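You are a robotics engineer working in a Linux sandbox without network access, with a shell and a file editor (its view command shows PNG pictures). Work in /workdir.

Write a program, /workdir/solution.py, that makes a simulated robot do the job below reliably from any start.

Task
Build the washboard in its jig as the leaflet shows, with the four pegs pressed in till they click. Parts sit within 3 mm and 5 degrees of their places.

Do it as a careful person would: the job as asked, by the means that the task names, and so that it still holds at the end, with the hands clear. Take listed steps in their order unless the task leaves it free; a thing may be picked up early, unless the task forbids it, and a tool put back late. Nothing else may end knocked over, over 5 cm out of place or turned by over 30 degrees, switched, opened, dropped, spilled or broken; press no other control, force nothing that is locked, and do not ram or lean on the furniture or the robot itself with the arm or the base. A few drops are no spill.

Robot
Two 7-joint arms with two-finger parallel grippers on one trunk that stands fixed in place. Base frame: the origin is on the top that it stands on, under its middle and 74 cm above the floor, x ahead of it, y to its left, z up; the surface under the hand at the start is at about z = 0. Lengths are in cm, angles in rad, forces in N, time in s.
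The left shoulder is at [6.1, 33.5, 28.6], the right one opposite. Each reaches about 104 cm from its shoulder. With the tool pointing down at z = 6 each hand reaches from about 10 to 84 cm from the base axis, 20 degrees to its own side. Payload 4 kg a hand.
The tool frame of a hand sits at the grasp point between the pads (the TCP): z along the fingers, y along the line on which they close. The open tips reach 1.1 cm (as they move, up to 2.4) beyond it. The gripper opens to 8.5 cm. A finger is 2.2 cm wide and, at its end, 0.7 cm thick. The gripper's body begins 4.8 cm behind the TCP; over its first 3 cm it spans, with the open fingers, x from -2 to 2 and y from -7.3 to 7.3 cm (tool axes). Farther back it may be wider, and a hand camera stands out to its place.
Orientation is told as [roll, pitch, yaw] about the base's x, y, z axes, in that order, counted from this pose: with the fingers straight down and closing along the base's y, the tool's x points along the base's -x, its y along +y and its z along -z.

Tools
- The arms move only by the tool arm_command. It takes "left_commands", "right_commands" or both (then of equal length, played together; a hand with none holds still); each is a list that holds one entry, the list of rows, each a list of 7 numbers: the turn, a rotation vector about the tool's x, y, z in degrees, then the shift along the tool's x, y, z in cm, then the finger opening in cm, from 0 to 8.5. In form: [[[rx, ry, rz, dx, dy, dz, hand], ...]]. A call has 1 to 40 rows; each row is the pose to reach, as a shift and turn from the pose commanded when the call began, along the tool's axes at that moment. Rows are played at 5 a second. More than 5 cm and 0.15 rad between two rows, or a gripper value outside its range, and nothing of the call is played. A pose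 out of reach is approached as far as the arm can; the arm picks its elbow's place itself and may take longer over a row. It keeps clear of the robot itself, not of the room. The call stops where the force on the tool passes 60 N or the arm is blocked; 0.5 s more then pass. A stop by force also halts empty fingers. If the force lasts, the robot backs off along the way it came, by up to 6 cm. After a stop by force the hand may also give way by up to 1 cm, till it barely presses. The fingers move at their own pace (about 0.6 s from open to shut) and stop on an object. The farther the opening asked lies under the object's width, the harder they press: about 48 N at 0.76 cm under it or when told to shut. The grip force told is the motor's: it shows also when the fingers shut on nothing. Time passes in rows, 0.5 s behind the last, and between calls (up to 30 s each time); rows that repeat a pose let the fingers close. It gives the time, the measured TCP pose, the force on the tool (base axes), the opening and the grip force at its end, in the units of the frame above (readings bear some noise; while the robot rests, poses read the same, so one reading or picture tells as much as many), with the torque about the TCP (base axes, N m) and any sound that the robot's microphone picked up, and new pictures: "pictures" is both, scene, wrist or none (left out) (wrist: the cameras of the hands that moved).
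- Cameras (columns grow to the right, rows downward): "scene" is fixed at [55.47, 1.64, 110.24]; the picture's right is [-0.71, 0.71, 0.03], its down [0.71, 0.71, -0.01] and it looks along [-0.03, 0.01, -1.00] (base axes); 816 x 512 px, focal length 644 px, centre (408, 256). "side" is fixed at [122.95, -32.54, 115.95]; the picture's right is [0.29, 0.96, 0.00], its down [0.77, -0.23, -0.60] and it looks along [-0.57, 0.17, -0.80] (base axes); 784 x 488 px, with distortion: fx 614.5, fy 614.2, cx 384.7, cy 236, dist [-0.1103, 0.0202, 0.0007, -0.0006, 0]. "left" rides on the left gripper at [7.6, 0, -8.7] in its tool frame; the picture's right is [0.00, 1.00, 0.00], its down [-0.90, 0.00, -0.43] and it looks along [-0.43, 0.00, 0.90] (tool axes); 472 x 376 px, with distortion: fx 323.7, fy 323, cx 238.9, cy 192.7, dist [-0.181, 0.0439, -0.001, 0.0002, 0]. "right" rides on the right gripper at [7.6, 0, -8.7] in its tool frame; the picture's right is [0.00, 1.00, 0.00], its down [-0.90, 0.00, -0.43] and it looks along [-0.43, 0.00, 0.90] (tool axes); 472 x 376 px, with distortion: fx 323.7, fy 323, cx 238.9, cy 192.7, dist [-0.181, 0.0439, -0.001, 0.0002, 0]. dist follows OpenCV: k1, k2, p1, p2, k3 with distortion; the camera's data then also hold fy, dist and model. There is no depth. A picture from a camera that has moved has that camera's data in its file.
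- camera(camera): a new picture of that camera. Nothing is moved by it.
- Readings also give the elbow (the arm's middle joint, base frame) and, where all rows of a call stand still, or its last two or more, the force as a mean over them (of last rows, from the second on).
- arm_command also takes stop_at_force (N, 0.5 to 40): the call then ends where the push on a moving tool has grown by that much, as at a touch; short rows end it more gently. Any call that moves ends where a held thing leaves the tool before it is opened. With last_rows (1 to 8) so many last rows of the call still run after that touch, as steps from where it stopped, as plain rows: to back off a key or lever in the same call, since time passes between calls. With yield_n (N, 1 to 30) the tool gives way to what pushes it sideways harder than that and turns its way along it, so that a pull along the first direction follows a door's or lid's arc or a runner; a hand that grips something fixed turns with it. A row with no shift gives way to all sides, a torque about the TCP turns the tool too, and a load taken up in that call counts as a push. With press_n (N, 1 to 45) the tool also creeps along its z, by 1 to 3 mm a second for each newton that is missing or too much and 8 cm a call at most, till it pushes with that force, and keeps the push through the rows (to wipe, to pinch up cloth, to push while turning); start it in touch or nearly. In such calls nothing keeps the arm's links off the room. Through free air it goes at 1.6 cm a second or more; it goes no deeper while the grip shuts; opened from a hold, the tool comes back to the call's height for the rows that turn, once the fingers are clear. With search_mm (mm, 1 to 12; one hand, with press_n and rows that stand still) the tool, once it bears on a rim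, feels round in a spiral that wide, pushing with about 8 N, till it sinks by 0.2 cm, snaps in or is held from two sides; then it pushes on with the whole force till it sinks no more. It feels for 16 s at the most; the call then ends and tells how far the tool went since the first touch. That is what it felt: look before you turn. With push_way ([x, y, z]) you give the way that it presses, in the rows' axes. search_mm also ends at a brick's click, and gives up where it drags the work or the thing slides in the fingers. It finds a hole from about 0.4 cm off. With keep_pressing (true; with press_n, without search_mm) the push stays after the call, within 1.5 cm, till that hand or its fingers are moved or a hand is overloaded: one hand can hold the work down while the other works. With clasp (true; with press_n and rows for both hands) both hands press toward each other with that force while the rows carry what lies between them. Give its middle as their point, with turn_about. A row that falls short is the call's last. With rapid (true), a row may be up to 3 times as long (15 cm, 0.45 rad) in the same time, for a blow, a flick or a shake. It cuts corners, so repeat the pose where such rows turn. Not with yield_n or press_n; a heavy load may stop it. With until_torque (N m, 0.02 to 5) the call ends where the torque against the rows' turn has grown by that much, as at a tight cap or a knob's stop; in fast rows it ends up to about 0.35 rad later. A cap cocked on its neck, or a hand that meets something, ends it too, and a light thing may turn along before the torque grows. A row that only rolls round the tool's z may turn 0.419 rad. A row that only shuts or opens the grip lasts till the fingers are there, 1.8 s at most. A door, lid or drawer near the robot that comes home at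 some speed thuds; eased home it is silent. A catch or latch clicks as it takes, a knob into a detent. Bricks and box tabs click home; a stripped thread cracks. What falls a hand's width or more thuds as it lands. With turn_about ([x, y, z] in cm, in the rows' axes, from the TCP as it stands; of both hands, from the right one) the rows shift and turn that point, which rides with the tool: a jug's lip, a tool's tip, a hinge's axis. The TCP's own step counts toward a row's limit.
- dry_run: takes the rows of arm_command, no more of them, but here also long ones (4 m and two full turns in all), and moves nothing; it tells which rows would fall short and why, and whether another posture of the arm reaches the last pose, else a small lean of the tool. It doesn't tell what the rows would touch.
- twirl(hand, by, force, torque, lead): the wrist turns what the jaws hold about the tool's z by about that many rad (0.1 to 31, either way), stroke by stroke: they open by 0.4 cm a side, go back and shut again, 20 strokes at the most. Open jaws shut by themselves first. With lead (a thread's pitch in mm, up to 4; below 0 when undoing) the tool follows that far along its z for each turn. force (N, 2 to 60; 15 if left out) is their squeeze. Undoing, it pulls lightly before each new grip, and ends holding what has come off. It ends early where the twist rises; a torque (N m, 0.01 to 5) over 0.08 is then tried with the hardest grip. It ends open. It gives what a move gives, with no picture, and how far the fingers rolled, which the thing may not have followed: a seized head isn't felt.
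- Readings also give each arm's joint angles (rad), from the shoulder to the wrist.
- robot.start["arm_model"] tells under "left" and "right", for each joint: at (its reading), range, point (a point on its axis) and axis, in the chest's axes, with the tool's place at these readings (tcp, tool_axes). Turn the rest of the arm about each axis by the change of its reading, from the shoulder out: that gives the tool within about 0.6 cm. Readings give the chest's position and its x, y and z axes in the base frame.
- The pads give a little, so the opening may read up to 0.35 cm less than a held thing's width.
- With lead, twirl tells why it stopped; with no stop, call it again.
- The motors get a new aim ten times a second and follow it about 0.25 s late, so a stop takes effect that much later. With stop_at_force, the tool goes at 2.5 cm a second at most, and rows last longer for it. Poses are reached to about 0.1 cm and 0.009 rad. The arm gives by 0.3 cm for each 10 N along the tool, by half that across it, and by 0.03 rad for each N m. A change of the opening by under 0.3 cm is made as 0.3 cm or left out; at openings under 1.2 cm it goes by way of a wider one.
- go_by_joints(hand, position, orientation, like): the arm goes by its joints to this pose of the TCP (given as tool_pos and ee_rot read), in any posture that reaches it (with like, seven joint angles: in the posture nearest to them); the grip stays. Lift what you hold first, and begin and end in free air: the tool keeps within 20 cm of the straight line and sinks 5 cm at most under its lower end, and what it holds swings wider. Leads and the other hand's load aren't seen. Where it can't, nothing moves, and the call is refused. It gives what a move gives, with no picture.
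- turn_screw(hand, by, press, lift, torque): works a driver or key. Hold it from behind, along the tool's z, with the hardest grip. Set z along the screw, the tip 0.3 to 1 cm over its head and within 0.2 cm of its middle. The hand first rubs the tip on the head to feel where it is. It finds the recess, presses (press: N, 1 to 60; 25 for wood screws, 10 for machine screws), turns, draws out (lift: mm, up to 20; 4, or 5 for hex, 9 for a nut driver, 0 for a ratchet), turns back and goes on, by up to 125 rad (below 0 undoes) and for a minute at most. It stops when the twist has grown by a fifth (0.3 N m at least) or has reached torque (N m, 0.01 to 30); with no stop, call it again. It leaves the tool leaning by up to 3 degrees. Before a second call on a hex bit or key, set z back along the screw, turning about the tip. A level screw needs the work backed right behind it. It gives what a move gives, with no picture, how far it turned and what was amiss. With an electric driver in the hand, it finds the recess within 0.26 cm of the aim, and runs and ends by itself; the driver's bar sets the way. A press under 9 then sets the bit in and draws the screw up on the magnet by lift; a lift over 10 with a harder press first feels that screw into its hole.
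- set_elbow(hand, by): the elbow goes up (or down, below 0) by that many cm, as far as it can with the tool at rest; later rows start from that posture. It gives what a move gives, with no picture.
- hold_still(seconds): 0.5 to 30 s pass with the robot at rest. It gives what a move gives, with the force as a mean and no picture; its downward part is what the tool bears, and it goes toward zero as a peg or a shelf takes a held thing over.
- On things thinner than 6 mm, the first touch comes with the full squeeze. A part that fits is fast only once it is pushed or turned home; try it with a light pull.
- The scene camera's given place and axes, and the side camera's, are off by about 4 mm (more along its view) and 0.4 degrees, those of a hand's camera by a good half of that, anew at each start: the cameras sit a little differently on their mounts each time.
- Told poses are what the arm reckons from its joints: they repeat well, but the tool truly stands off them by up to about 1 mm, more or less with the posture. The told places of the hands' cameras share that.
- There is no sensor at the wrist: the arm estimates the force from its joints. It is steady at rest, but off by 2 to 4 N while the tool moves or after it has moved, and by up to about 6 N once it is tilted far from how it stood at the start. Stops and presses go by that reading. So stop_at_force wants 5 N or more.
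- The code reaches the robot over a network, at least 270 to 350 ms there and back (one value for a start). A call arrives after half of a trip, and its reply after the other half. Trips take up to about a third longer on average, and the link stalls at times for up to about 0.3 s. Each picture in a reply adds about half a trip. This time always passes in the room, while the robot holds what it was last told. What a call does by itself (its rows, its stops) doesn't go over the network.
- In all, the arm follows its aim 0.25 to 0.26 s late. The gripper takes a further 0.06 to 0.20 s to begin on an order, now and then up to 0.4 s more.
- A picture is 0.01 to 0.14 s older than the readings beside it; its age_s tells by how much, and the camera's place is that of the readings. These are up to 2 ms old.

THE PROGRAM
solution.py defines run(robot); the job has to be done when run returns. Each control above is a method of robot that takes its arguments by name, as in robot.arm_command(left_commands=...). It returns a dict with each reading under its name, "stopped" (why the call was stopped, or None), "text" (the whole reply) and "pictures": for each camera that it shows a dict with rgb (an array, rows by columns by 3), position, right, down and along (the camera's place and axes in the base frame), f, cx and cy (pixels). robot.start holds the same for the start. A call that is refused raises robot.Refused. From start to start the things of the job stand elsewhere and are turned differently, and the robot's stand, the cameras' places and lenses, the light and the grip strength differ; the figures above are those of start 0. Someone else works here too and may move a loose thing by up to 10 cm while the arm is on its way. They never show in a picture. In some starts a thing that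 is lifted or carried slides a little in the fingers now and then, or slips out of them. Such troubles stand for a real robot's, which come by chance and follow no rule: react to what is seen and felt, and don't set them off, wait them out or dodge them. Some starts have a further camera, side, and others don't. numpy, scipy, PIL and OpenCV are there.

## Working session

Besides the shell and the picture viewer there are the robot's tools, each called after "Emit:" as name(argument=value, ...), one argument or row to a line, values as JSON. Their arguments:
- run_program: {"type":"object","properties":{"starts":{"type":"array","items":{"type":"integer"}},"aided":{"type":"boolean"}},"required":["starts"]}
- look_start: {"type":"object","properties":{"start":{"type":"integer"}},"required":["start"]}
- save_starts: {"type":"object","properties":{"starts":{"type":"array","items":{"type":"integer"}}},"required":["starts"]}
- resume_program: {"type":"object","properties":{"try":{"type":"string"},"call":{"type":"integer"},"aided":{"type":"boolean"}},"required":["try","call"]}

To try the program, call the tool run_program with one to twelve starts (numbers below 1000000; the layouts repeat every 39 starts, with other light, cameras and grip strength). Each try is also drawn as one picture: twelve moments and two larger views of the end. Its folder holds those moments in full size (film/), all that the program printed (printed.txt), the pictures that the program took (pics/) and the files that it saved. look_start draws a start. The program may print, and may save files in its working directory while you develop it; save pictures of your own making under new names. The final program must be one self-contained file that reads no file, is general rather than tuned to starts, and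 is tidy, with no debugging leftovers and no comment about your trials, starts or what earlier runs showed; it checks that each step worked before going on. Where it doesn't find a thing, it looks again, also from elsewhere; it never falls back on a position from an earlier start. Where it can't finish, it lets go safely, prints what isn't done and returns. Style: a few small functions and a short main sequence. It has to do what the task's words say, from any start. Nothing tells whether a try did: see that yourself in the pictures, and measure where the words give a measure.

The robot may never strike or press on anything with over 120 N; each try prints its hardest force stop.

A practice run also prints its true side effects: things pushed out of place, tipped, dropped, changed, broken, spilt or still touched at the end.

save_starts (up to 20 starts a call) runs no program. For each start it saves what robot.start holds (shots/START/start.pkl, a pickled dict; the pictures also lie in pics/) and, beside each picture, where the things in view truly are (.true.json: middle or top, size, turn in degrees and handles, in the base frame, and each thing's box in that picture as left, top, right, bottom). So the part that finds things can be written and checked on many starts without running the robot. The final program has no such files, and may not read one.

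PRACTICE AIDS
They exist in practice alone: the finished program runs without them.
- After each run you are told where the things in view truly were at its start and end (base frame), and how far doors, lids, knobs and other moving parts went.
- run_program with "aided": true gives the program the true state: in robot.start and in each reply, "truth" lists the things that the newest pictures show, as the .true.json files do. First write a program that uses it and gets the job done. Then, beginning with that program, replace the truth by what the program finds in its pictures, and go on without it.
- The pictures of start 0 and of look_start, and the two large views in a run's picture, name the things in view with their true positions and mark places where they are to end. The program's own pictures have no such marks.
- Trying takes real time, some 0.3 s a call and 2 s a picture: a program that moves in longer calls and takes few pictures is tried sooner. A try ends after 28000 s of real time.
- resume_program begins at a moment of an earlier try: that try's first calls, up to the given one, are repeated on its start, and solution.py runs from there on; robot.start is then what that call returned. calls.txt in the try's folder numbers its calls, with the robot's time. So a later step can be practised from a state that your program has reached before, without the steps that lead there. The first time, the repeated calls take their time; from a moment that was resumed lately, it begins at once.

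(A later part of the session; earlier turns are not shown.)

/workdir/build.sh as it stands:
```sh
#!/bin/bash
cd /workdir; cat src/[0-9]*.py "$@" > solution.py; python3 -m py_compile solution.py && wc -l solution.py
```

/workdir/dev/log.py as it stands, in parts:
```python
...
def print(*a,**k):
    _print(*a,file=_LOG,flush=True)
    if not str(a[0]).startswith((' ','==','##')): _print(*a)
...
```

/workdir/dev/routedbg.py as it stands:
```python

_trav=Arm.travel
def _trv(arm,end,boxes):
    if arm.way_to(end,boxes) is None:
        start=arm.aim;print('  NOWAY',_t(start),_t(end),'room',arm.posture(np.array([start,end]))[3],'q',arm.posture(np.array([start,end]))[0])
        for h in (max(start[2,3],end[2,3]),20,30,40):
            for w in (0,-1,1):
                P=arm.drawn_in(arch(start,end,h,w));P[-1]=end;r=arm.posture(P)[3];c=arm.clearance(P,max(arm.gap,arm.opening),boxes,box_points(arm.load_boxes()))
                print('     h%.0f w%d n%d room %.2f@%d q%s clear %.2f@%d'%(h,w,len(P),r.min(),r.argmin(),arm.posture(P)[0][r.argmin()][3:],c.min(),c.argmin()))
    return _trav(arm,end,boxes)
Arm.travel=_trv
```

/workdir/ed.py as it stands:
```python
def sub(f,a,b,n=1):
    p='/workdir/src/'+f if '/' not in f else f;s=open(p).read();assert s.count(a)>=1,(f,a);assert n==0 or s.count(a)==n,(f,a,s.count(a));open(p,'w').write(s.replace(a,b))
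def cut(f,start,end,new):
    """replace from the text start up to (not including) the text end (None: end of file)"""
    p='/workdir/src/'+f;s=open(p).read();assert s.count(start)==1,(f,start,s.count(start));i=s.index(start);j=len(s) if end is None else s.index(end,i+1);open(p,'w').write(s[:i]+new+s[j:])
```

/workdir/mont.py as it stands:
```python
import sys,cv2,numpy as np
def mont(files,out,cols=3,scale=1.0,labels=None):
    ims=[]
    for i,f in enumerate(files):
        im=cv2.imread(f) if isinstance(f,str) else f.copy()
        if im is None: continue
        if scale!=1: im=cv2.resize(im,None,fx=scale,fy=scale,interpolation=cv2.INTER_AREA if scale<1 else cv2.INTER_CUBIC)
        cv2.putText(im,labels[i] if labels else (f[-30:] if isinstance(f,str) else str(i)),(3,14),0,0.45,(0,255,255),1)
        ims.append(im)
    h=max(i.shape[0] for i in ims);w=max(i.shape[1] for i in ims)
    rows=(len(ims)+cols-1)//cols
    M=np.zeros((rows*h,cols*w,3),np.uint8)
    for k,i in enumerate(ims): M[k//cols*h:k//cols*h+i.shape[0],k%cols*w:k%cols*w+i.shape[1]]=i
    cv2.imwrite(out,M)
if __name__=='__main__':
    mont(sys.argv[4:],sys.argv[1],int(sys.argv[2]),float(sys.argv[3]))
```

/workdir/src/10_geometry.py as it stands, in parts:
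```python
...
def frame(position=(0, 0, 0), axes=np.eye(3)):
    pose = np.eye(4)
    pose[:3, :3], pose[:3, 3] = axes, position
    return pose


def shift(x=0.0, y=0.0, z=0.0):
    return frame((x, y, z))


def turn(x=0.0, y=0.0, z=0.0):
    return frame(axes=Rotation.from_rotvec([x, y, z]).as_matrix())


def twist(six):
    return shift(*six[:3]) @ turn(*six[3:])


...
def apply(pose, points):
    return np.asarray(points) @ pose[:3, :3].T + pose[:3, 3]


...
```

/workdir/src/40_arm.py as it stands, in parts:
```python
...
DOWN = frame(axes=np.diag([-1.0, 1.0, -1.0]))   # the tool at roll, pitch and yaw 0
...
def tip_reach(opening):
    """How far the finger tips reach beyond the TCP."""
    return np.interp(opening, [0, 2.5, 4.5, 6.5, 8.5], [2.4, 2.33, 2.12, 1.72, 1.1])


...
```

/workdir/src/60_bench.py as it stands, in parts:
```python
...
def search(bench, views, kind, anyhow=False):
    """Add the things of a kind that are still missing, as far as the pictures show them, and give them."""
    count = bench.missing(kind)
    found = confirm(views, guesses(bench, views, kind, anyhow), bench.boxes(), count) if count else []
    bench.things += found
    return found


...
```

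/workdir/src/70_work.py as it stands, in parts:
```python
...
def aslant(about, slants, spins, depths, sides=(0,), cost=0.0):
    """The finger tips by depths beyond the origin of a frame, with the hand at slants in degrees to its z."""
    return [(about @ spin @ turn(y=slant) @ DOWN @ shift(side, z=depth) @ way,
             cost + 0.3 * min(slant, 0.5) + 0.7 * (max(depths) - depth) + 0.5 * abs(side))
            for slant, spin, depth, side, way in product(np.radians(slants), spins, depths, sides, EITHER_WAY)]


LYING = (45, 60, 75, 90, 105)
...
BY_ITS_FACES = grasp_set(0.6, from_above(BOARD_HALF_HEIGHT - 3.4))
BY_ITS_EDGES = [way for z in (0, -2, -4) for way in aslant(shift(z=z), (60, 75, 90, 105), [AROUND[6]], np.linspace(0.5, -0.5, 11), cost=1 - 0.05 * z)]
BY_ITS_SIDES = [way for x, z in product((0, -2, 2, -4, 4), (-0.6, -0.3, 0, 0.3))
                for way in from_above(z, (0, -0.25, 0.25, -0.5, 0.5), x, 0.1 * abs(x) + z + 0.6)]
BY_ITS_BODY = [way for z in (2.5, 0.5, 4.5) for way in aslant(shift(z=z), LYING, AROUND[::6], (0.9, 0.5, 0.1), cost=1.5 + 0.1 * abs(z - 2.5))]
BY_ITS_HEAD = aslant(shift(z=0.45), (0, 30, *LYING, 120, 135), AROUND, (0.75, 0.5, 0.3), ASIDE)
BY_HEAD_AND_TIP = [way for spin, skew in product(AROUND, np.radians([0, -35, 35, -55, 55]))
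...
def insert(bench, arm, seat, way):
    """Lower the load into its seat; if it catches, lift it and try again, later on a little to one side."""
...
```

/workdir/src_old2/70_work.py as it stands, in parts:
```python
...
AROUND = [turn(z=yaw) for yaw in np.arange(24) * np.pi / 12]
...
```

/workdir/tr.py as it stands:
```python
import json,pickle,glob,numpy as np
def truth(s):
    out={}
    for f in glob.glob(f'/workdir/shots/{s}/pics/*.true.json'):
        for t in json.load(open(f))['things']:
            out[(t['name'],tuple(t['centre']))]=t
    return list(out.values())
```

View /workdir/v/a.png

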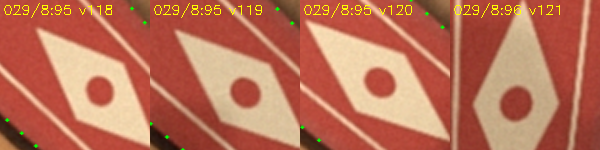

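View /workdir/v/b.png

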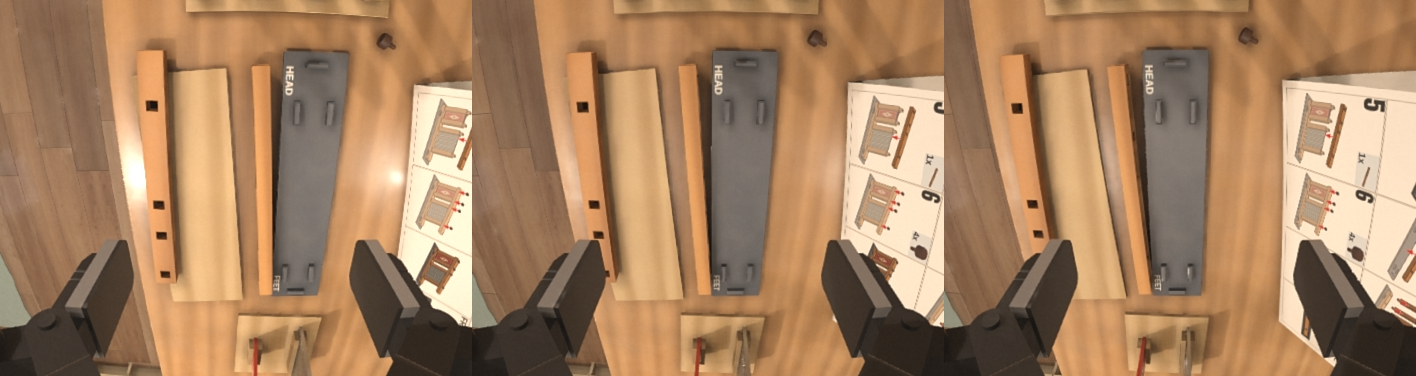

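```bash
cd /workdir && for d in runs/02[1-9]_start*; do [ -f $d/printed.txt ] || continue; python3 - $d <<'E'
import sys,re
d=sys.argv[1];L=open(d+'/printed.txt').read().split('\n');out=[]
for i,l in enumerate(L):
    m=re.match(r'the (.*) slipped out',l)
    if m and not (i and 'dev: drop' in L[i-1]): out.append(m[1])
import os
n=sum(1 for l in open(d+'/log.txt') if 'PICK' in l) if os.path.exists(d+'/log.txt') else -1
print(d[5:],n,out,end=' | ')
E
done; echo; OMP_NUM_THREADS=1 python3 showfit.py 1.2 440 029/8:95@0 029/8:95@2 029/8:96
```

```text
021_start0 1 [] | 021_start11 1 [] | 021_start12 1 [] | 021_start17 1 [] | 021_start22 1 [] | 021_start5 1 [] | 021_start6 1 ['leg'] | 021_start7 1 [] | 022_start0 8 [] | 022_start11 10 [] | 022_start12 9 [] | 022_start17 8 [] | 022_start22 7 ['leg'] | 022_start5 8 [] | 022_start6 9 ['leg'] | 022_start7 6 ['head board'] | 023_start6 4 [] | 024_start6 4 [] | 025_start0 6 [] | 025_start11 6 [] | 025_start13 6 [] | 025_start17 6 [] | 025_start22 6 [] | 025_start5 6 [] | 026_start39 14 [] | 026_start40 21 ['peg'] | 026_start44 17 [] | 026_start46 15 [] | 026_start47 15 [] | 026_start50 14 [] | 026_start51 9 ['rail'] | 026_start56 6 ['head board'] | 026_start59 9 ['rail'] | 026_start70 1 [] | 027_start44 1 [] | 028_start40 14 ['head board'] | 028_start41 15 [] | 028_start42 19 ['rail', 'peg'] | 028_start43 19 ['peg'] | 028_start45 12 [] | 028_start48 12 [] | 028_start49 12 [] | 028_start51 12 [] | 028_start52 14 [] | 028_start56 16 ['rail'] | 028_start59 13 [] | 028_start70 13 [] | 029_start13 21 ['head board', 'peg', 'peg'] | 029_start15 16 ['rail'] | 029_start18 13 ['rail', 'peg'] | 029_start19 10 [] | 029_start2 10 [] | 029_start20 18 [] | 029_start3 16 [] | 029_start35 14 [] | 029_start4 15 [] | 029_start7 7 [] | 029_start8 12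 [] | 029_start9 7 [] | 
```

View /workdir/v/a.png

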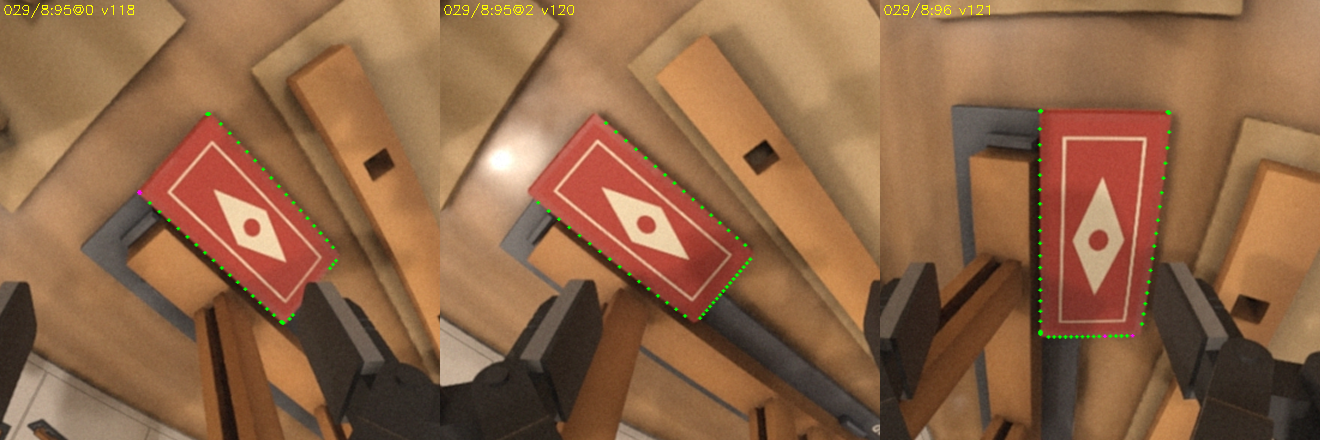

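```bash
cd /workdir && cat > t_depth.py <<'E'
from offline import *
import re
for f in sorted(glob.glob('runs/02[89]_start*/log.txt')):
    L=open(f).read().split('\n')
    for i,l in enumerate(L):
        m=re.match(r'\s+PICK head board (\w+) slant (\d+) w([67]\.\d) \[(.*?)\] \[(.*?)\]',l)
        if not m: continue
        u=np.array(m[4].replace('|','').split(),float);P=twist(np.r_[u[:3],np.radians(u[3:])])
        t=np.array(re.findall(r'-?[\d.]+',m[5]),float);T=frame(t[:3])@turn(*np.radians(t[3:5]))@turn(z=np.radians(t[5]))@DOWN
        G=inv(P)@T;tip=apply(G,(0,0,tip_reach(5.9)));sg=np.sign(G[1,2])
        corner=max(sg*apply(G,(x,0,tip_reach(5.9)))[1] for x in (-1.1,1.1))
        res=next(x for x in L[i+1:] if not x.startswith('  t') and not x.startswith('    fit') )
        gaps_=[re.search(r'gap ([\d./]+)',x)[1] for x in L[i+1:i+12] if x.startswith('  t') and 'gap' in x]
        print(f[5:16],m[1],'slant',m[2],m[3],'z %.2f tilt %.0f'%(u[2],np.degrees(np.arccos(abs(P[2,1])))),'depth %.2f corner %.2f'%(sg*tip[1],corner),gaps_[2:6],res[:50])
E
OMP_NUM_THREADS=1 python3 t_depth.py; grep -h "DRAG" runs/029_*/log.txt | cut -c1-160
```

```text
029_start13 left slant 90 7.1 z 1.15 tilt 2 depth -0.00 corner 0.00 ['8.52/0', '7.12/0', '7.12/0', '7.12/0'] the fingers missed the head board
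029_start13 left slant 90 7.1 z 1.17 tilt 1 depth 0.10 corner 0.10 ['7.12/0', '7.12/0', '5.88/36', '5.88/36']     settled miss [-0.01 -0.   -0.01 -0.02 -0.   -0
029_start20 left slant 90 7.1 z 1.42 tilt 20 depth 0.00 corner 0.00 ['7.08/0', '0.00/35', '1.20/0', '1.20/0'] the fingers missed the head board
029_start20 left slant 90 7.1 z 0.95 tilt 10 depth 0.20 corner 0.20 ['7.12/0', '5.88/43', '5.88/43', '5.88/43']     settled miss [ 0.   -0.02 -0.04  0.   -0.02 -0
029_start3/ left slant 60 7.1 z 1.28 tilt 3 depth -0.43 corner 0.12 ['7.11/0', '7.11/0', '5.89/40', '5.89/41']     settled miss [ 0.02 -0.   -0.02  0.01 -0.   -0
029_start35 left slant 60 7.1 z 3.19 tilt 1 depth 0.43 corner 0.98 ['7.13/0', '5.87/37', '5.87/37', '5.87/37'] the head board did not come up with the hand
029_start35 left slant 60 7.1 z 3.12 tilt 1 depth 0.43 corner 0.98 ['7.13/0', '5.87/36', '5.87/37', '5.87/36']     settled miss [ 0.04 -0.02  0.01  0.05 -0.01 -0
029_start4/ left slant 75 7.1 z 1.21 tilt 3 depth 0.49 corner 0.77 ['7.12/0', '7.12/0', '7.12/0', '7.12/0']     settled miss [ 0.   -0.   -0.06  0.01 -0.   -0
029_start8/ left slant 90 7.1 z 1.46 tilt 22 depth -0.40 corner -0.40 ['7.13/0', '0.00/32', '1.19/0', '1.19/0'] the fingers missed the head board
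029_start8/ left slant 90 7.1 z 1.46 tilt 22 depth -0.39 corner -0.39 ['8.48/0', '8.48/0', '7.10/0', '7.10/0'] the fingers missed the head board
029_start8/ left slant 75 7.1 z 1.51 tilt 24 depth -0.49 corner -0.20 ['8.48/0', '8.48/0', '7.13/0', '7.13/0'] the fingers missed the head board
029_start8/ left slant 90 7.1 z 1.56 tilt 24 depth -0.10 corner -0.10 ['8.48/0', '8.48/0', '7.13/0', '7.13/0'] the fingers missed the head board
029_start8/ left slant 75 7.1 z 1.49 tilt 25 depth -0.38 corner -0.10 ['8.48/0', '8.48/0', '7.10/0', '7.10/0'] the fingers missed the head board
    DRAG head board True [53.17 -9.31 0.66 | -4.4 124.2 124.8] by [3.46 2.   0.  ]
    DRAG head board True [55.45 -7.43 0.99 | -13.7 117.0 118.9] by [2. 0. 0.]
    DRAG ribbed panel True [35.50 12.05 0.95 | 63.5 71.5 75.7] by [0.52 1.93 0.  ]
    DRAG ribbed panel False [35.95 13.62 1.00 | 60.4 74.9 79.2] by [0. 0. 0.]
    DRAG ribbed panel False [35.99 13.61 1.03 | 59.2 75.3 78.3] by [0. 0. 0.]
```

```bash
cd /workdir && python3 - <<'E'
from ed import *
cut('70_work.py','BY_ITS_EDGES = ','BY_ITS_SIDES = ','''BY_ITS_EDGES = [way for z, slant in product((0, -2, -4), (60, 75, 90, 105))    # a corner of each tip passes its mid-plane
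                for way in aslant(shift(0, 1.1 * abs(np.cos(np.radians(slant))), z), [slant], [AROUND[6]],
                                  (0.9, 0.6, 0.35, 0.19), cost=1 - 0.05 * z)]
''')
E
cat > /tmp/t.py <<'E'
import sys;sys.path.insert(0,'/workdir')
from offline import *
for T,c in BY_ITS_EDGES[:32:2]:
    print(T[:3,2],T[:3,3],'corner %.2f'%max(-apply(T,(x,0,0))[1] for x in (-1.1,1.1)),'%.2f'%c)
E
OMP_NUM_THREADS=1 python3 /tmp/t.py; time OMP_NUM_THREADS=1 python3 t_headplan.py $(seq 0 24)
```

```text
[-0.   -0.87 -0.5 ] [-0.   -0.23 -0.45] corner 0.78 1.15
[-0.   -0.87 -0.5 ] [-0.    0.03 -0.3 ] corner 0.52 1.36
[-0.   -0.87 -0.5 ] [-0.    0.25 -0.18] corner 0.30 1.53
[-0.   -0.87 -0.5 ] [-0.    0.39 -0.1 ] corner 0.16 1.65
[-0.   -0.97 -0.26] [-0.   -0.58 -0.23] corner 0.87 1.15
[-0.   -0.97 -0.26] [-0.   -0.29 -0.16] corner 0.58 1.36
[-0.   -0.97 -0.26] [-0.   -0.05 -0.09] corner 0.34 1.53
[-0.   -0.97 -0.26] [-0.    0.1  -0.05] corner 0.18 1.65
[-0. -1. -0.] [-0.  -0.9 -0. ] corner 0.90 1.15
[-0. -1. -0.] [-0.  -0.6 -0. ] corner 0.60 1.36
[-0. -1. -0.] [-0.   -0.35 -0.  ] corner 0.35 1.53
[-0. -1. -0.] [-0.   -0.19 -0.  ] corner 0.19 1.65
[-0.   -0.97  0.26] [-0.   -0.58  0.23] corner 0.87 1.15
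[-0.   -0.97  0.26] [-0.   -0.29  0.16] corner 0.58 1.36
[-0.   -0.97  0.26] [-0.   -0.05  0.09] corner 0.34 1.53
[-0.   -0.97  0.26] [-0.    0.1   0.05] corner 0.18 1.65
0(39,13,1.1) l75; 1(68,25,0.3) l90; 2(56,1,1.1) l60; 3(51,15,1.1) l60; 4(58,3,1.1) l75; 5(35,35,0.3) l60; 6(60,-2,1.1) d2 l60; 7(56,9,1.1) l60; 8(36,-10,0.3) d4 l75; 9(30,18,1.1) l60; 10(47,28,1.1) l60; 11(60,34,0.3) l60; 12(65,26,0.3) l90; 13(59,0,1.1) l60; 14(28,15,1.1) l60; 15(54,23,1.1) l90; 16(53,22,1.1) l60; 17(37,27,0.3) FAIL(37,27); 18(61,29,0.3) l60; 19(51,37,1.1) l60; 20(57,7,1.1) l90; 21(59,13,1.1) l60; 22(63,28,0.3) l75; 23(59,36,0.3) l75; 24(52,12,0.3) l60
real	0m4.062s
user	0m7.127s
sys	0m0.151s
```

```bash
cd /workdir && cat smoke.py
```

```text
"""kinematic mock: planning and control flow on saved layouts, with perfect sight. usage: smoke.py [log] [drop=KIND] starts.."""
import sys,os,glob,pickle,time,traceback,io,contextlib
os.environ['OMP_NUM_THREADS']='1'
import numpy as np
from multiprocessing import Pool
from tr import truth
LOG='log' in sys.argv
DROP=[a[5:].replace('_',' ') for a in sys.argv if a.startswith('drop=')]
src=''.join(open(f).read() for f in sorted(glob.glob('/workdir/src/[0-9]*.py')))
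NAMES={'washboard jig':'jig','washboard leg':'leg','washboard rail':'rail','washboard leaflet':'leaflet','rail board':'rail tray','leg board':'leg tray','panel board':'panel tray'}
def job(s0):
    s=s0%39;rng=np.random.default_rng(s0)
    G={};exec(compile(src,'src','exec'),G);g=type('G',(),{k:staticmethod(v) if callable(v) and not isinstance(v,type) else v for k,v in G.items() if not k.startswith('__')})
    T=[]
    for t in truth(s):
        k=NAMES.get(t['name'],t['name']);c=list(t['centre'])
        if k not in g.SHAPES or k=='panel tray': continue
        if k in('jig','leaflet','rail tray','leg tray'): c[2]=0
        p=g.level(*c,np.radians(t['yaw']))
        if k=='peg' and t['tilt']>1: p=PEGS(s,t,g)
        if k=='leg' and t['tilt']>3: p=p@g.turn(x=np.radians(t['tilt']))
        T.append(G['Thing'](k,p,k=='peg'))
    K=lambda k:[t for t in T if t.kind==k]
    if not K('leaflet'): T.append(G['Thing']('leaflet',g.level(22,-20,0,2.36)))
    if K('head board') and K('ribbed panel'): T.append(G['Thing']('panel tray',g.lined_up(K('ribbed panel')+K('head board'),np.array([-4.1,4.1]),-7.3)))
    B=[];notes=[];drops=list(DROP);due=[None];dragging=[0]
    def fall(part):
        b=B[0];jig=b.all('jig')[0]
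        for _ in range(2000):
            xy=part.pose[:2,3]+rng.normal(0,7,2)
            lie={'rail':g.shift(z=1.19)@g.turn(y=np.pi/2)@g.turn(z=rng.integers(4)*np.pi/2),'leg':g.shift(z=1),'peg':g.shift(z=.95)@g.turn(y=np.pi/2)}.get(part.kind,g.shift(z=.3)@g.turn(x=np.pi/2))
            for z in (0,.8,1):
                p=g.level(*xy,z,rng.uniform(0,6.3))@lie;pts=g.apply(p,g.box_points(part.shape.boxes,.7))
                rel=g.apply(np.linalg.inv(jig.pose),p[:3,3]);on=z==0 or any(g.beyond(np.r_[xy,z-.05],*t.boxes()[0])<0 for t in b.things if t.kind in('jig',*g.TRAYS))
                if on and np.hypot(*xy)<78 and g.gaps(pts[None],0,b.boxes(part))[0]>-.02: return p
    class R:
        Refused=KeyError
        def __init__(r):
            r.start=pickle.load(open(f'/workdir/shots/{s}/start.pkl','rb'));r.t=0;r.n=0;r.arms={};r.state={k:v for k,v in r.start.items() if k not in('pictures',)}
            r.pose={h:g.frame(r.start[h+'_tool_pos'],g.Rotation.from_euler('xyz',r.start[h+'_ee_rot']).as_matrix())@g.DOWN for h in('left','right')}
            r.cam={h:np.linalg.inv(r.pose[h])@g.View(r.start['pictures'][h]).told for h in r.pose};r.width=3.2
        def reply(r,text='',**more):
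            r.n+=1
            for h,p in r.pose.items():
                r.state[h+'_tool_pos']=p[:3,3].copy();r.state[h+'_ee_rot']=g.Rotation.from_matrix((p@g.DOWN)[:3,:3]).as_euler('xyz');r.state[h+'_joint angles']=[0]*7
            r.state.update(time=r.t,stopped=None,text=text);return {**r.state,**more}
        def arm_command(r,**k):
            more={}
            for h,arm in zip(r.pose,B[0].arms):
                if h+'_commands' in k:
                    rows=np.array(k[h+'_commands'][0]);assert 1<=len(rows)<=40
                    P=[r.pose[h]]+[r.pose[h]@g.twist(np.r_[x[3:6],np.radians(x[:3])]) for x in rows]
                    for a,b in zip(P,P[1:]):
                        d=g.untwist(np.linalg.inv(a)@b);assert np.linalg.norm(d[:3])<5 and np.linalg.norm(d[3:])<.15,d
                    r.pose[h]=P[-1];r.t+=len(rows)/5+.9
                    if arm.load and due[0] is not None:
                        due[0]-=1
                        if due[0]<0:
                            due[0]=None;r.width=0;arm.load.pose=r.pose[h]@arm.hold;p=fall(arm.load);T.append(G['Thing'](arm.load.kind,p,True));notes.append('DROP(%.0f,%.0f,%.1f)'%tuple(p[:3,3]))
                    r.state[h+'_finger_gap']=rows[-1,6] if rows[-1,6]>0 else r.width
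                    if not arm.load and rows[-1,6]==0 and r.pose[h][2,3]<21.5 and r.pose[h][2,3]>19 and k.get('stop_at_force')==6: r.pose[h][2,3]=21.46;more=dict(stopped='force')
            if dragging[0] and k.get('stop_at_force'): r.pose[[h for h in r.pose if h+'_commands' in k][0]][2,3]+=1;more=dict(stopped='force')
            return r.reply('',**more,**(dict(heard='snap') if 'press_n' in k else {}))
        def hold_still(r,seconds): r.t+=seconds;return r.reply()
        def go_by_joints(r,hand,position,orientation,like):
            notes.append('J') if r.n>10 else 0
            r.pose[hand]=g.frame(position,g.Rotation.from_euler('xyz',orientation).as_matrix())@g.DOWN;return r.reply()
        def camera(r,camera):
            c=r.pose[camera]@r.cam[camera];p=dict(r.start['pictures'][camera]);p.update(rgb=p['rgb'][:8,:8],position=c[:3,3],right=c[:3,0],down=c[:3,1],along=c[:3,2]);r.t+=.6;r.n+=1
            return dict(pictures={camera:p})
    r=R()
    def guesses(bench,views,kind,anyhow):
        out=K(kind)
        for t in out: T.remove(t)
        return [(2,t,2) for t in out]
    _rc=G['recheck']
    def recheck(bench,views):
        T.extend(bench.all('peg',False));_rc(bench,views)
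    G['recheck']=recheck;G['guesses']=guesses;G['fit']=lambda views,thing,*a,**k:(thing.pose,.9 if views else 0);G['calibrate']=lambda *a:None;G['stands_out']=lambda *a:0
    G['peg_at']=lambda views,head,boxes:(min(B[0].all('peg'),key=lambda t:np.linalg.norm(g.head_of(t.pose)-head)).pose,.9)
    _fg=G['Bench'].forget
    def forget(self,t):
        _fg(self,t)
        if r.width: T.append(t)
    G['Bench'].forget=forget
    _bi=G['Bench'].__init__
    def binit(self,robot): _bi(self,robot);B.append(self)
    G['Bench'].__init__=binit
    _pick=G['pick']
    def pick(bench,c):
        r.width=c.openings[0];sl=np.degrees(np.arccos(np.clip(-c.grasp[2,2],-1,1)));notes.append(c.arm.hand[0]+c.part.kind[:2]+('%.0f'%sl if c.part.fallen else ''))
        if c.part.kind in drops and rng.random()<{'rail':.4,'peg':.4,'leg':.55}.get(c.part.kind,1): drops.remove(c.part.kind);due[0]=rng.integers(0,4)
        return _pick(bench,c)
    G['pick']=pick;G['ATTEMPTS']=2
    _dr=G['drag']
    def drag(b,p):
        P=p.pose;dragging[0]=1;ok=_dr(b,p);dragging[0]=0;notes.append('drag%.0f'%g.distance(P,p.pose) if ok else 'nodrag');return ok
    G['drag']=drag
    _gr=G['grip']
    def grip(b,c):
        r.width=c.openings[0]
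        if any(a.load for a in b.arms): notes.append('H%s%.0f'%(c.arm.hand[0],c.pose[2,3]))
        return _gr(b,c)
    G['grip']=grip
    _sd=G['set_down']
    def set_down(*a): notes.append('down');return _sd(*a)
    G['set_down']=set_down
    if LOG:
        os.makedirs('/tmp/smk',exist_ok=True);os.chdir('/tmp/smk');exec(open('/workdir/dev/log.py').read()+open('/workdir/dev/routedbg.py').read(),G)
    out=io.StringIO();t0=time.time()
    with contextlib.redirect_stdout(out):
        try: G['run'](r)
        except Exception: print(traceback.format_exc()[-900:])
    return '%d: t%.0f n%d cpu%.0f %s | %s'%(s0,r.t,r.n,time.time()-t0,' '.join(notes),out.getvalue().strip().replace('the washboard is built','OK').replace('\n',' ; ')[:900])
def PEGS(s,t,g):
    f='/workdir/pegtruth.pkl'
    if os.path.exists(f):
        for p in pickle.load(open(f,'rb')).get(s,[]):
            if np.linalg.norm(p[:3,3]-t['centre'])<.5: return p
    return g.level(*t['centre'],np.radians(t['yaw']))@g.turn(x=np.radians(t['tilt']))
if __name__=='__main__':
    S=[int(a) for a in sys.argv[1:] if a.isdigit()] or range(39)
    with Pool(2) as P:
        for o in P.imap(job,S): print(o,flush=True)
```

```bash
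cd /workdir && time timeout 570 python3 smoke.py 2>&1 | cut -c1-200
```

```text
0: t868 n492 cpu11 lle rra rra rra rra rhe rri rle rpe75 rpe0 rpe75 rpe0 | OK
1: t885 n501 cpu11 lle rra rra rra rra lhe lri rle rpe0 rpe0 rpe75 rpe0 | OK
2: t1041 n570 cpu24 lle rra rra rra rra lhe lri rle rpe90 down lpe75 rpe0 rpe90 down lpe75 rpe0 | OK
3: t1080 n595 cpu50 rle rra rra rra rra lhe lri lle rpe90 down lpe75 rpe90 down rpe75 lpe90 down lpe75 lpe0 | OK
4: t986 n555 cpu27 lle rra rra rra rra lhe lri rle rpe0 rpe90 down rpe75 rpe90 down rpe75 rpe0 | OK
src:649: UserWarning: Gimbal lock detected. Setting third angle to zero since it is not possible to uniquely determine all angles.
5: t1002 n552 cpu19 lle rra rra rra rra rhe rri rle rpe0 rpe120 down lpe90 rpe105 down lpe75 rpe0 | OK
6: t876 n495 cpu11 lle rra rra rra rra lhe lri rle rpe0 rpe0 rpe0 rpe0 | OK
src:649: UserWarning: Gimbal lock detected. Setting third angle to zero since it is not possible to uniquely determine all angles.
7: t984 n546 cpu17 lle rra rra rra rra lhe lri rle rpe90 rpe90 down rpe75 lpe75 rpe0 | OK
src:649: UserWarning: Gimbal lock detected. Setting third angle to zero since it is not possible to uniquely determine all angles.
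8: t969 n533 cpu15 lle rra rra rra rra rhe rri rle rpe90 down lpe75 lpe90 rpe75 rpe0 | OK
9: t956 n540 cpu20 lle rra rra rra rra rhe rri rle rpe0 rpe75 down rpe75 rpe90 down rpe75 rpe0 | OK
src:649: UserWarning: Gimbal lock detected. Setting third angle to zero since it is not possible to uniquely determine all angles.
10: t948 n529 cpu34 rle rra rra rra rra lhe lri rle rpe0 rpe75 rpe90 down rpe75 lpe0 | OK
11: t1051 n575 cpu21 lle rra rra rra rra lhe lri rle rpe90 down lpe90 rpe75 rpe75 down rpe75 rpe0 | OK
12: t878 n497 cpu10 lle rra rra rra rra lhe lri rle rpe0 rpe0 rpe0 rpe0 | OK
src:649: UserWarning: Gimbal lock detected. Setting third angle to zero since it is not possible to uniquely determine all angles.
13: t1063 n586 cpu24 lle rra rra rra rra lhe lri rle rpe90 down rpe90 lpe120 down rpe45 rpe60 down rpe75 rpe0 | OK
14: t965 n543 cpu20 lle rra rra rra rra rhe rri rle rpe0 rpe135 down rpe75 rpe105 down rpe75 rpe0 | OK
src:649: UserWarning: Gimbal lock detected. Setting third angle to zero since it is not possible to uniquely determine all angles.
15: t1048 n586 cpu45 lle rra rra rra rra lhe lri rle rpe90 down rpe90 nodrag rpe105 down rpe75 nodrag rpe0 nodrag nodrag | there is no peg that a hand can take to its place ; there is no peg that a ha
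16: t952 n534 cpu16 lle rra rra rra rra lhe lri lle rpe0 rpe90 down rpe75 lpe75 rpe0 | OK
17: t986 n554 cpu21 lle rra rra rra rra lhe lri rle rpe75 rpe105 down rpe75 rpe90 down rpe75 rpe0 | OK
src:649: UserWarning: Gimbal lock detected. Setting third angle to zero since it is not possible to uniquely determine all angles.
src:649: UserWarning: Gimbal lock detected. Setting third angle to zero since it is not possible to uniquely determine all angles.
18: t1040 n580 cpu42 lle rra rra rra rra lhe lri rle rpe90 down rpe90 rpe105 down rpe75 nodrag rpe0 nodrag nodrag | there is no peg that a hand can take to its place ; there is no peg that a hand can 
19: t1033 n570 cpu20 lle rra rra rra rra lhe lri lle rpe0 rpe105 down lpe75 rpe75 down lpe75 rpe0 | OK
20: t967 n540 cpu16 lle rra rra rra rra lhe lri lle rpe90 down rpe90 rpe75 rpe75 rpe0 | OK
21: t1048 n574 cpu20 lle rra rra rra rra lhe lri rle rpe75 down lpe75 rpe90 down lpe75 rpe75 rpe0 | OK
22: t1032 n568 cpu21 lle rra rra rra rra lhe lri rle rpe0 rpe90 down lpe75 rpe90 down lpe75 rpe0 | OK
src:649: UserWarning: Gimbal lock detected. Setting third angle to zero since it is not possible to uniquely determine all angles.
23: t994 n556 cpu41 rle rra rra rra rra lhe lri lle rpe90 down rpe90 rpe90 down rpe75 rpe75 lpe0 | OK
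24: t1007 n563 cpu22 lle rra rra rra rra lhe lri rle rpe75 rpe90 down rpe75 rpe90 down rpe75 rpe0 | OK
25: t884 n497 cpu13 lle rra rra rra rra rhe rri rle rpe45 rpe75 rpe75 rpe0 | OK
src:649: UserWarning: Gimbal lock detected. Setting third angle to zero since it is not possible to uniquely determine all angles.
src:649: UserWarning: Gimbal lock detected. Setting third angle to zero since it is not possible to uniquely determine all angles.
26: t1044 n585 cpu29 lle rra rra rra rra lhe lri rle rpe90 down rpe90 rpe90 down rpe75 rpe60 down rpe75 rpe0 | OK
27: t951 n536 cpu19 lle rra rra rra rra lhe lri lle rpe90 down rpe90 rpe75 rpe75 rpe0 | OK
src:649: UserWarning: Gimbal lock detected. Setting third angle to zero since it is not possible to uniquely determine all angles.
28: t1065 n581 cpu24 lle rra rra rra rra lhe lri rle rpe90 rpe105 down lpe75 rpe90 down lpe75 rpe0 | OK
29: t963 n544 cpu19 lle rra rra rra rra rhe rri rle rpe0 rpe75 down rpe75 rpe105 down rpe75 rpe0 | OK
src:649: UserWarning: Gimbal lock detected. Setting third angle to zero since it is not possible to uniquely determine all angles.
30: t1089 n593 cpu42 rle rra rra rra rra lhe lri rle rpe90 down rpe90 rpe90 down lpe75 rpe120 down lpe75 lpe0 | OK
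31: t933 n527 cpu10 rle rra rra rra rra rhe rri rle rpe0 rpe0 rpe75 rpe0 | OK
32: t923 n521 cpu36 rle rra rra rra rra lhe lri lle rpe0 rpe0 rpe105 down rpe75 lpe0 | OK
33: t962 n537 cpu11 lle rra rra rra rra lhe lri rle rpe0 rpe0 rpe90 down lpe75 rpe0 | OK
src:649: UserWarning: Gimbal lock detected. Setting third angle to zero since it is not possible to uniquely determine all angles.
34: t962 n529 cpu10 lle rra rra rra rra rhe rri rle rpe0 lpe90 rpe90 down lpe90 rpe0 | OK
35: t932 n523 cpu11 lle rra rra rra rra rhe rri rle rpe0 rpe90 down lpe75 rpe75 rpe0 | OK
src:649: UserWarning: Gimbal lock detected. Setting third angle to zero since it is not possible to uniquely determine all angles.
36: t982 n554 cpu22 lle rra rra rra rra lhe lri lle rpe90 rpe105 down rpe75 rpe90 down rpe75 rpe0 | OK
37: t916 n520 cpu13 lle rra rra rra rra lhe lri lle rpe0 rpe90 down rpe75 rpe0 rpe0 | OK
38: t939 n530 cpu12 lle rra rra rra rra lhe lri rle rpe0 rpe0 rpe90 down rpe75 rpe0 | OK
real	7m12.972s
user	14m5.320s
sys	0m1.525s
```

```bash
cd /workdir && python3 - <<'E'
from ed import *
sub('70_work.py','(0, 30, *LYING, 120, 135)','(0, 30, *LYING, 120, 135, 150, 165)')
E
time timeout 570 python3 smoke.py 18 15 13 5 2>&1 | grep -v Gimbal | cut -c1-200; time OMP_NUM_THREADS=1 timeout 400 python3 t_pegplan.py 18 15 13 5 11 3 23 30
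```

```text
18: t1068 n589 cpu34 lle rra rra rra rra lhe lri rle rpe90 down rpe90 rpe105 down rpe75 rpe150 down lpe75 rpe0 | OK
15: t1048 n586 cpu39 lle rra rra rra rra lhe lri rle rpe90 down rpe90 nodrag rpe105 down rpe75 nodrag rpe0 nodrag nodrag | there is no peg that a hand can take to its place ; there is no peg that a ha
13: t1063 n586 cpu21 lle rra rra rra rra lhe lri rle rpe90 down rpe90 lpe120 down rpe45 rpe60 down rpe75 rpe0 | OK
5: t1002 n552 cpu17 lle rra rra rra rra rhe rri rle rpe0 rpe120 down lpe90 rpe105 down lpe75 rpe0 | OK
18:  t90 LLLL | t96 LxxL | t180 L
15:  t90 DDLL | t97 xxxx | t90 LLLL
13:  t90 Lxxx | t180 L | t90 LLLL
5:  t180 L | t90 LLLD
11:  t90 LLLL | t90 DDDD | t90 LLLL
3:  t90 LDLL | t90 LLDL | t90 LDDL
23:  t90 DLLL | t90 DLLL | t90 LLDD
30:  t90 DLLL | t90 LDLL | t90 LDLL
real	0m56.826s
user	1m50.389s
sys	0m1.051s

real	0m42.957s
user	1m14.716s
sys	0m0.759s
```

```bash
cd /workdir && ./build.sh dev/log.py && grep -c "dev: drop" solution.py
```

```text
1990 solution.py
0
```

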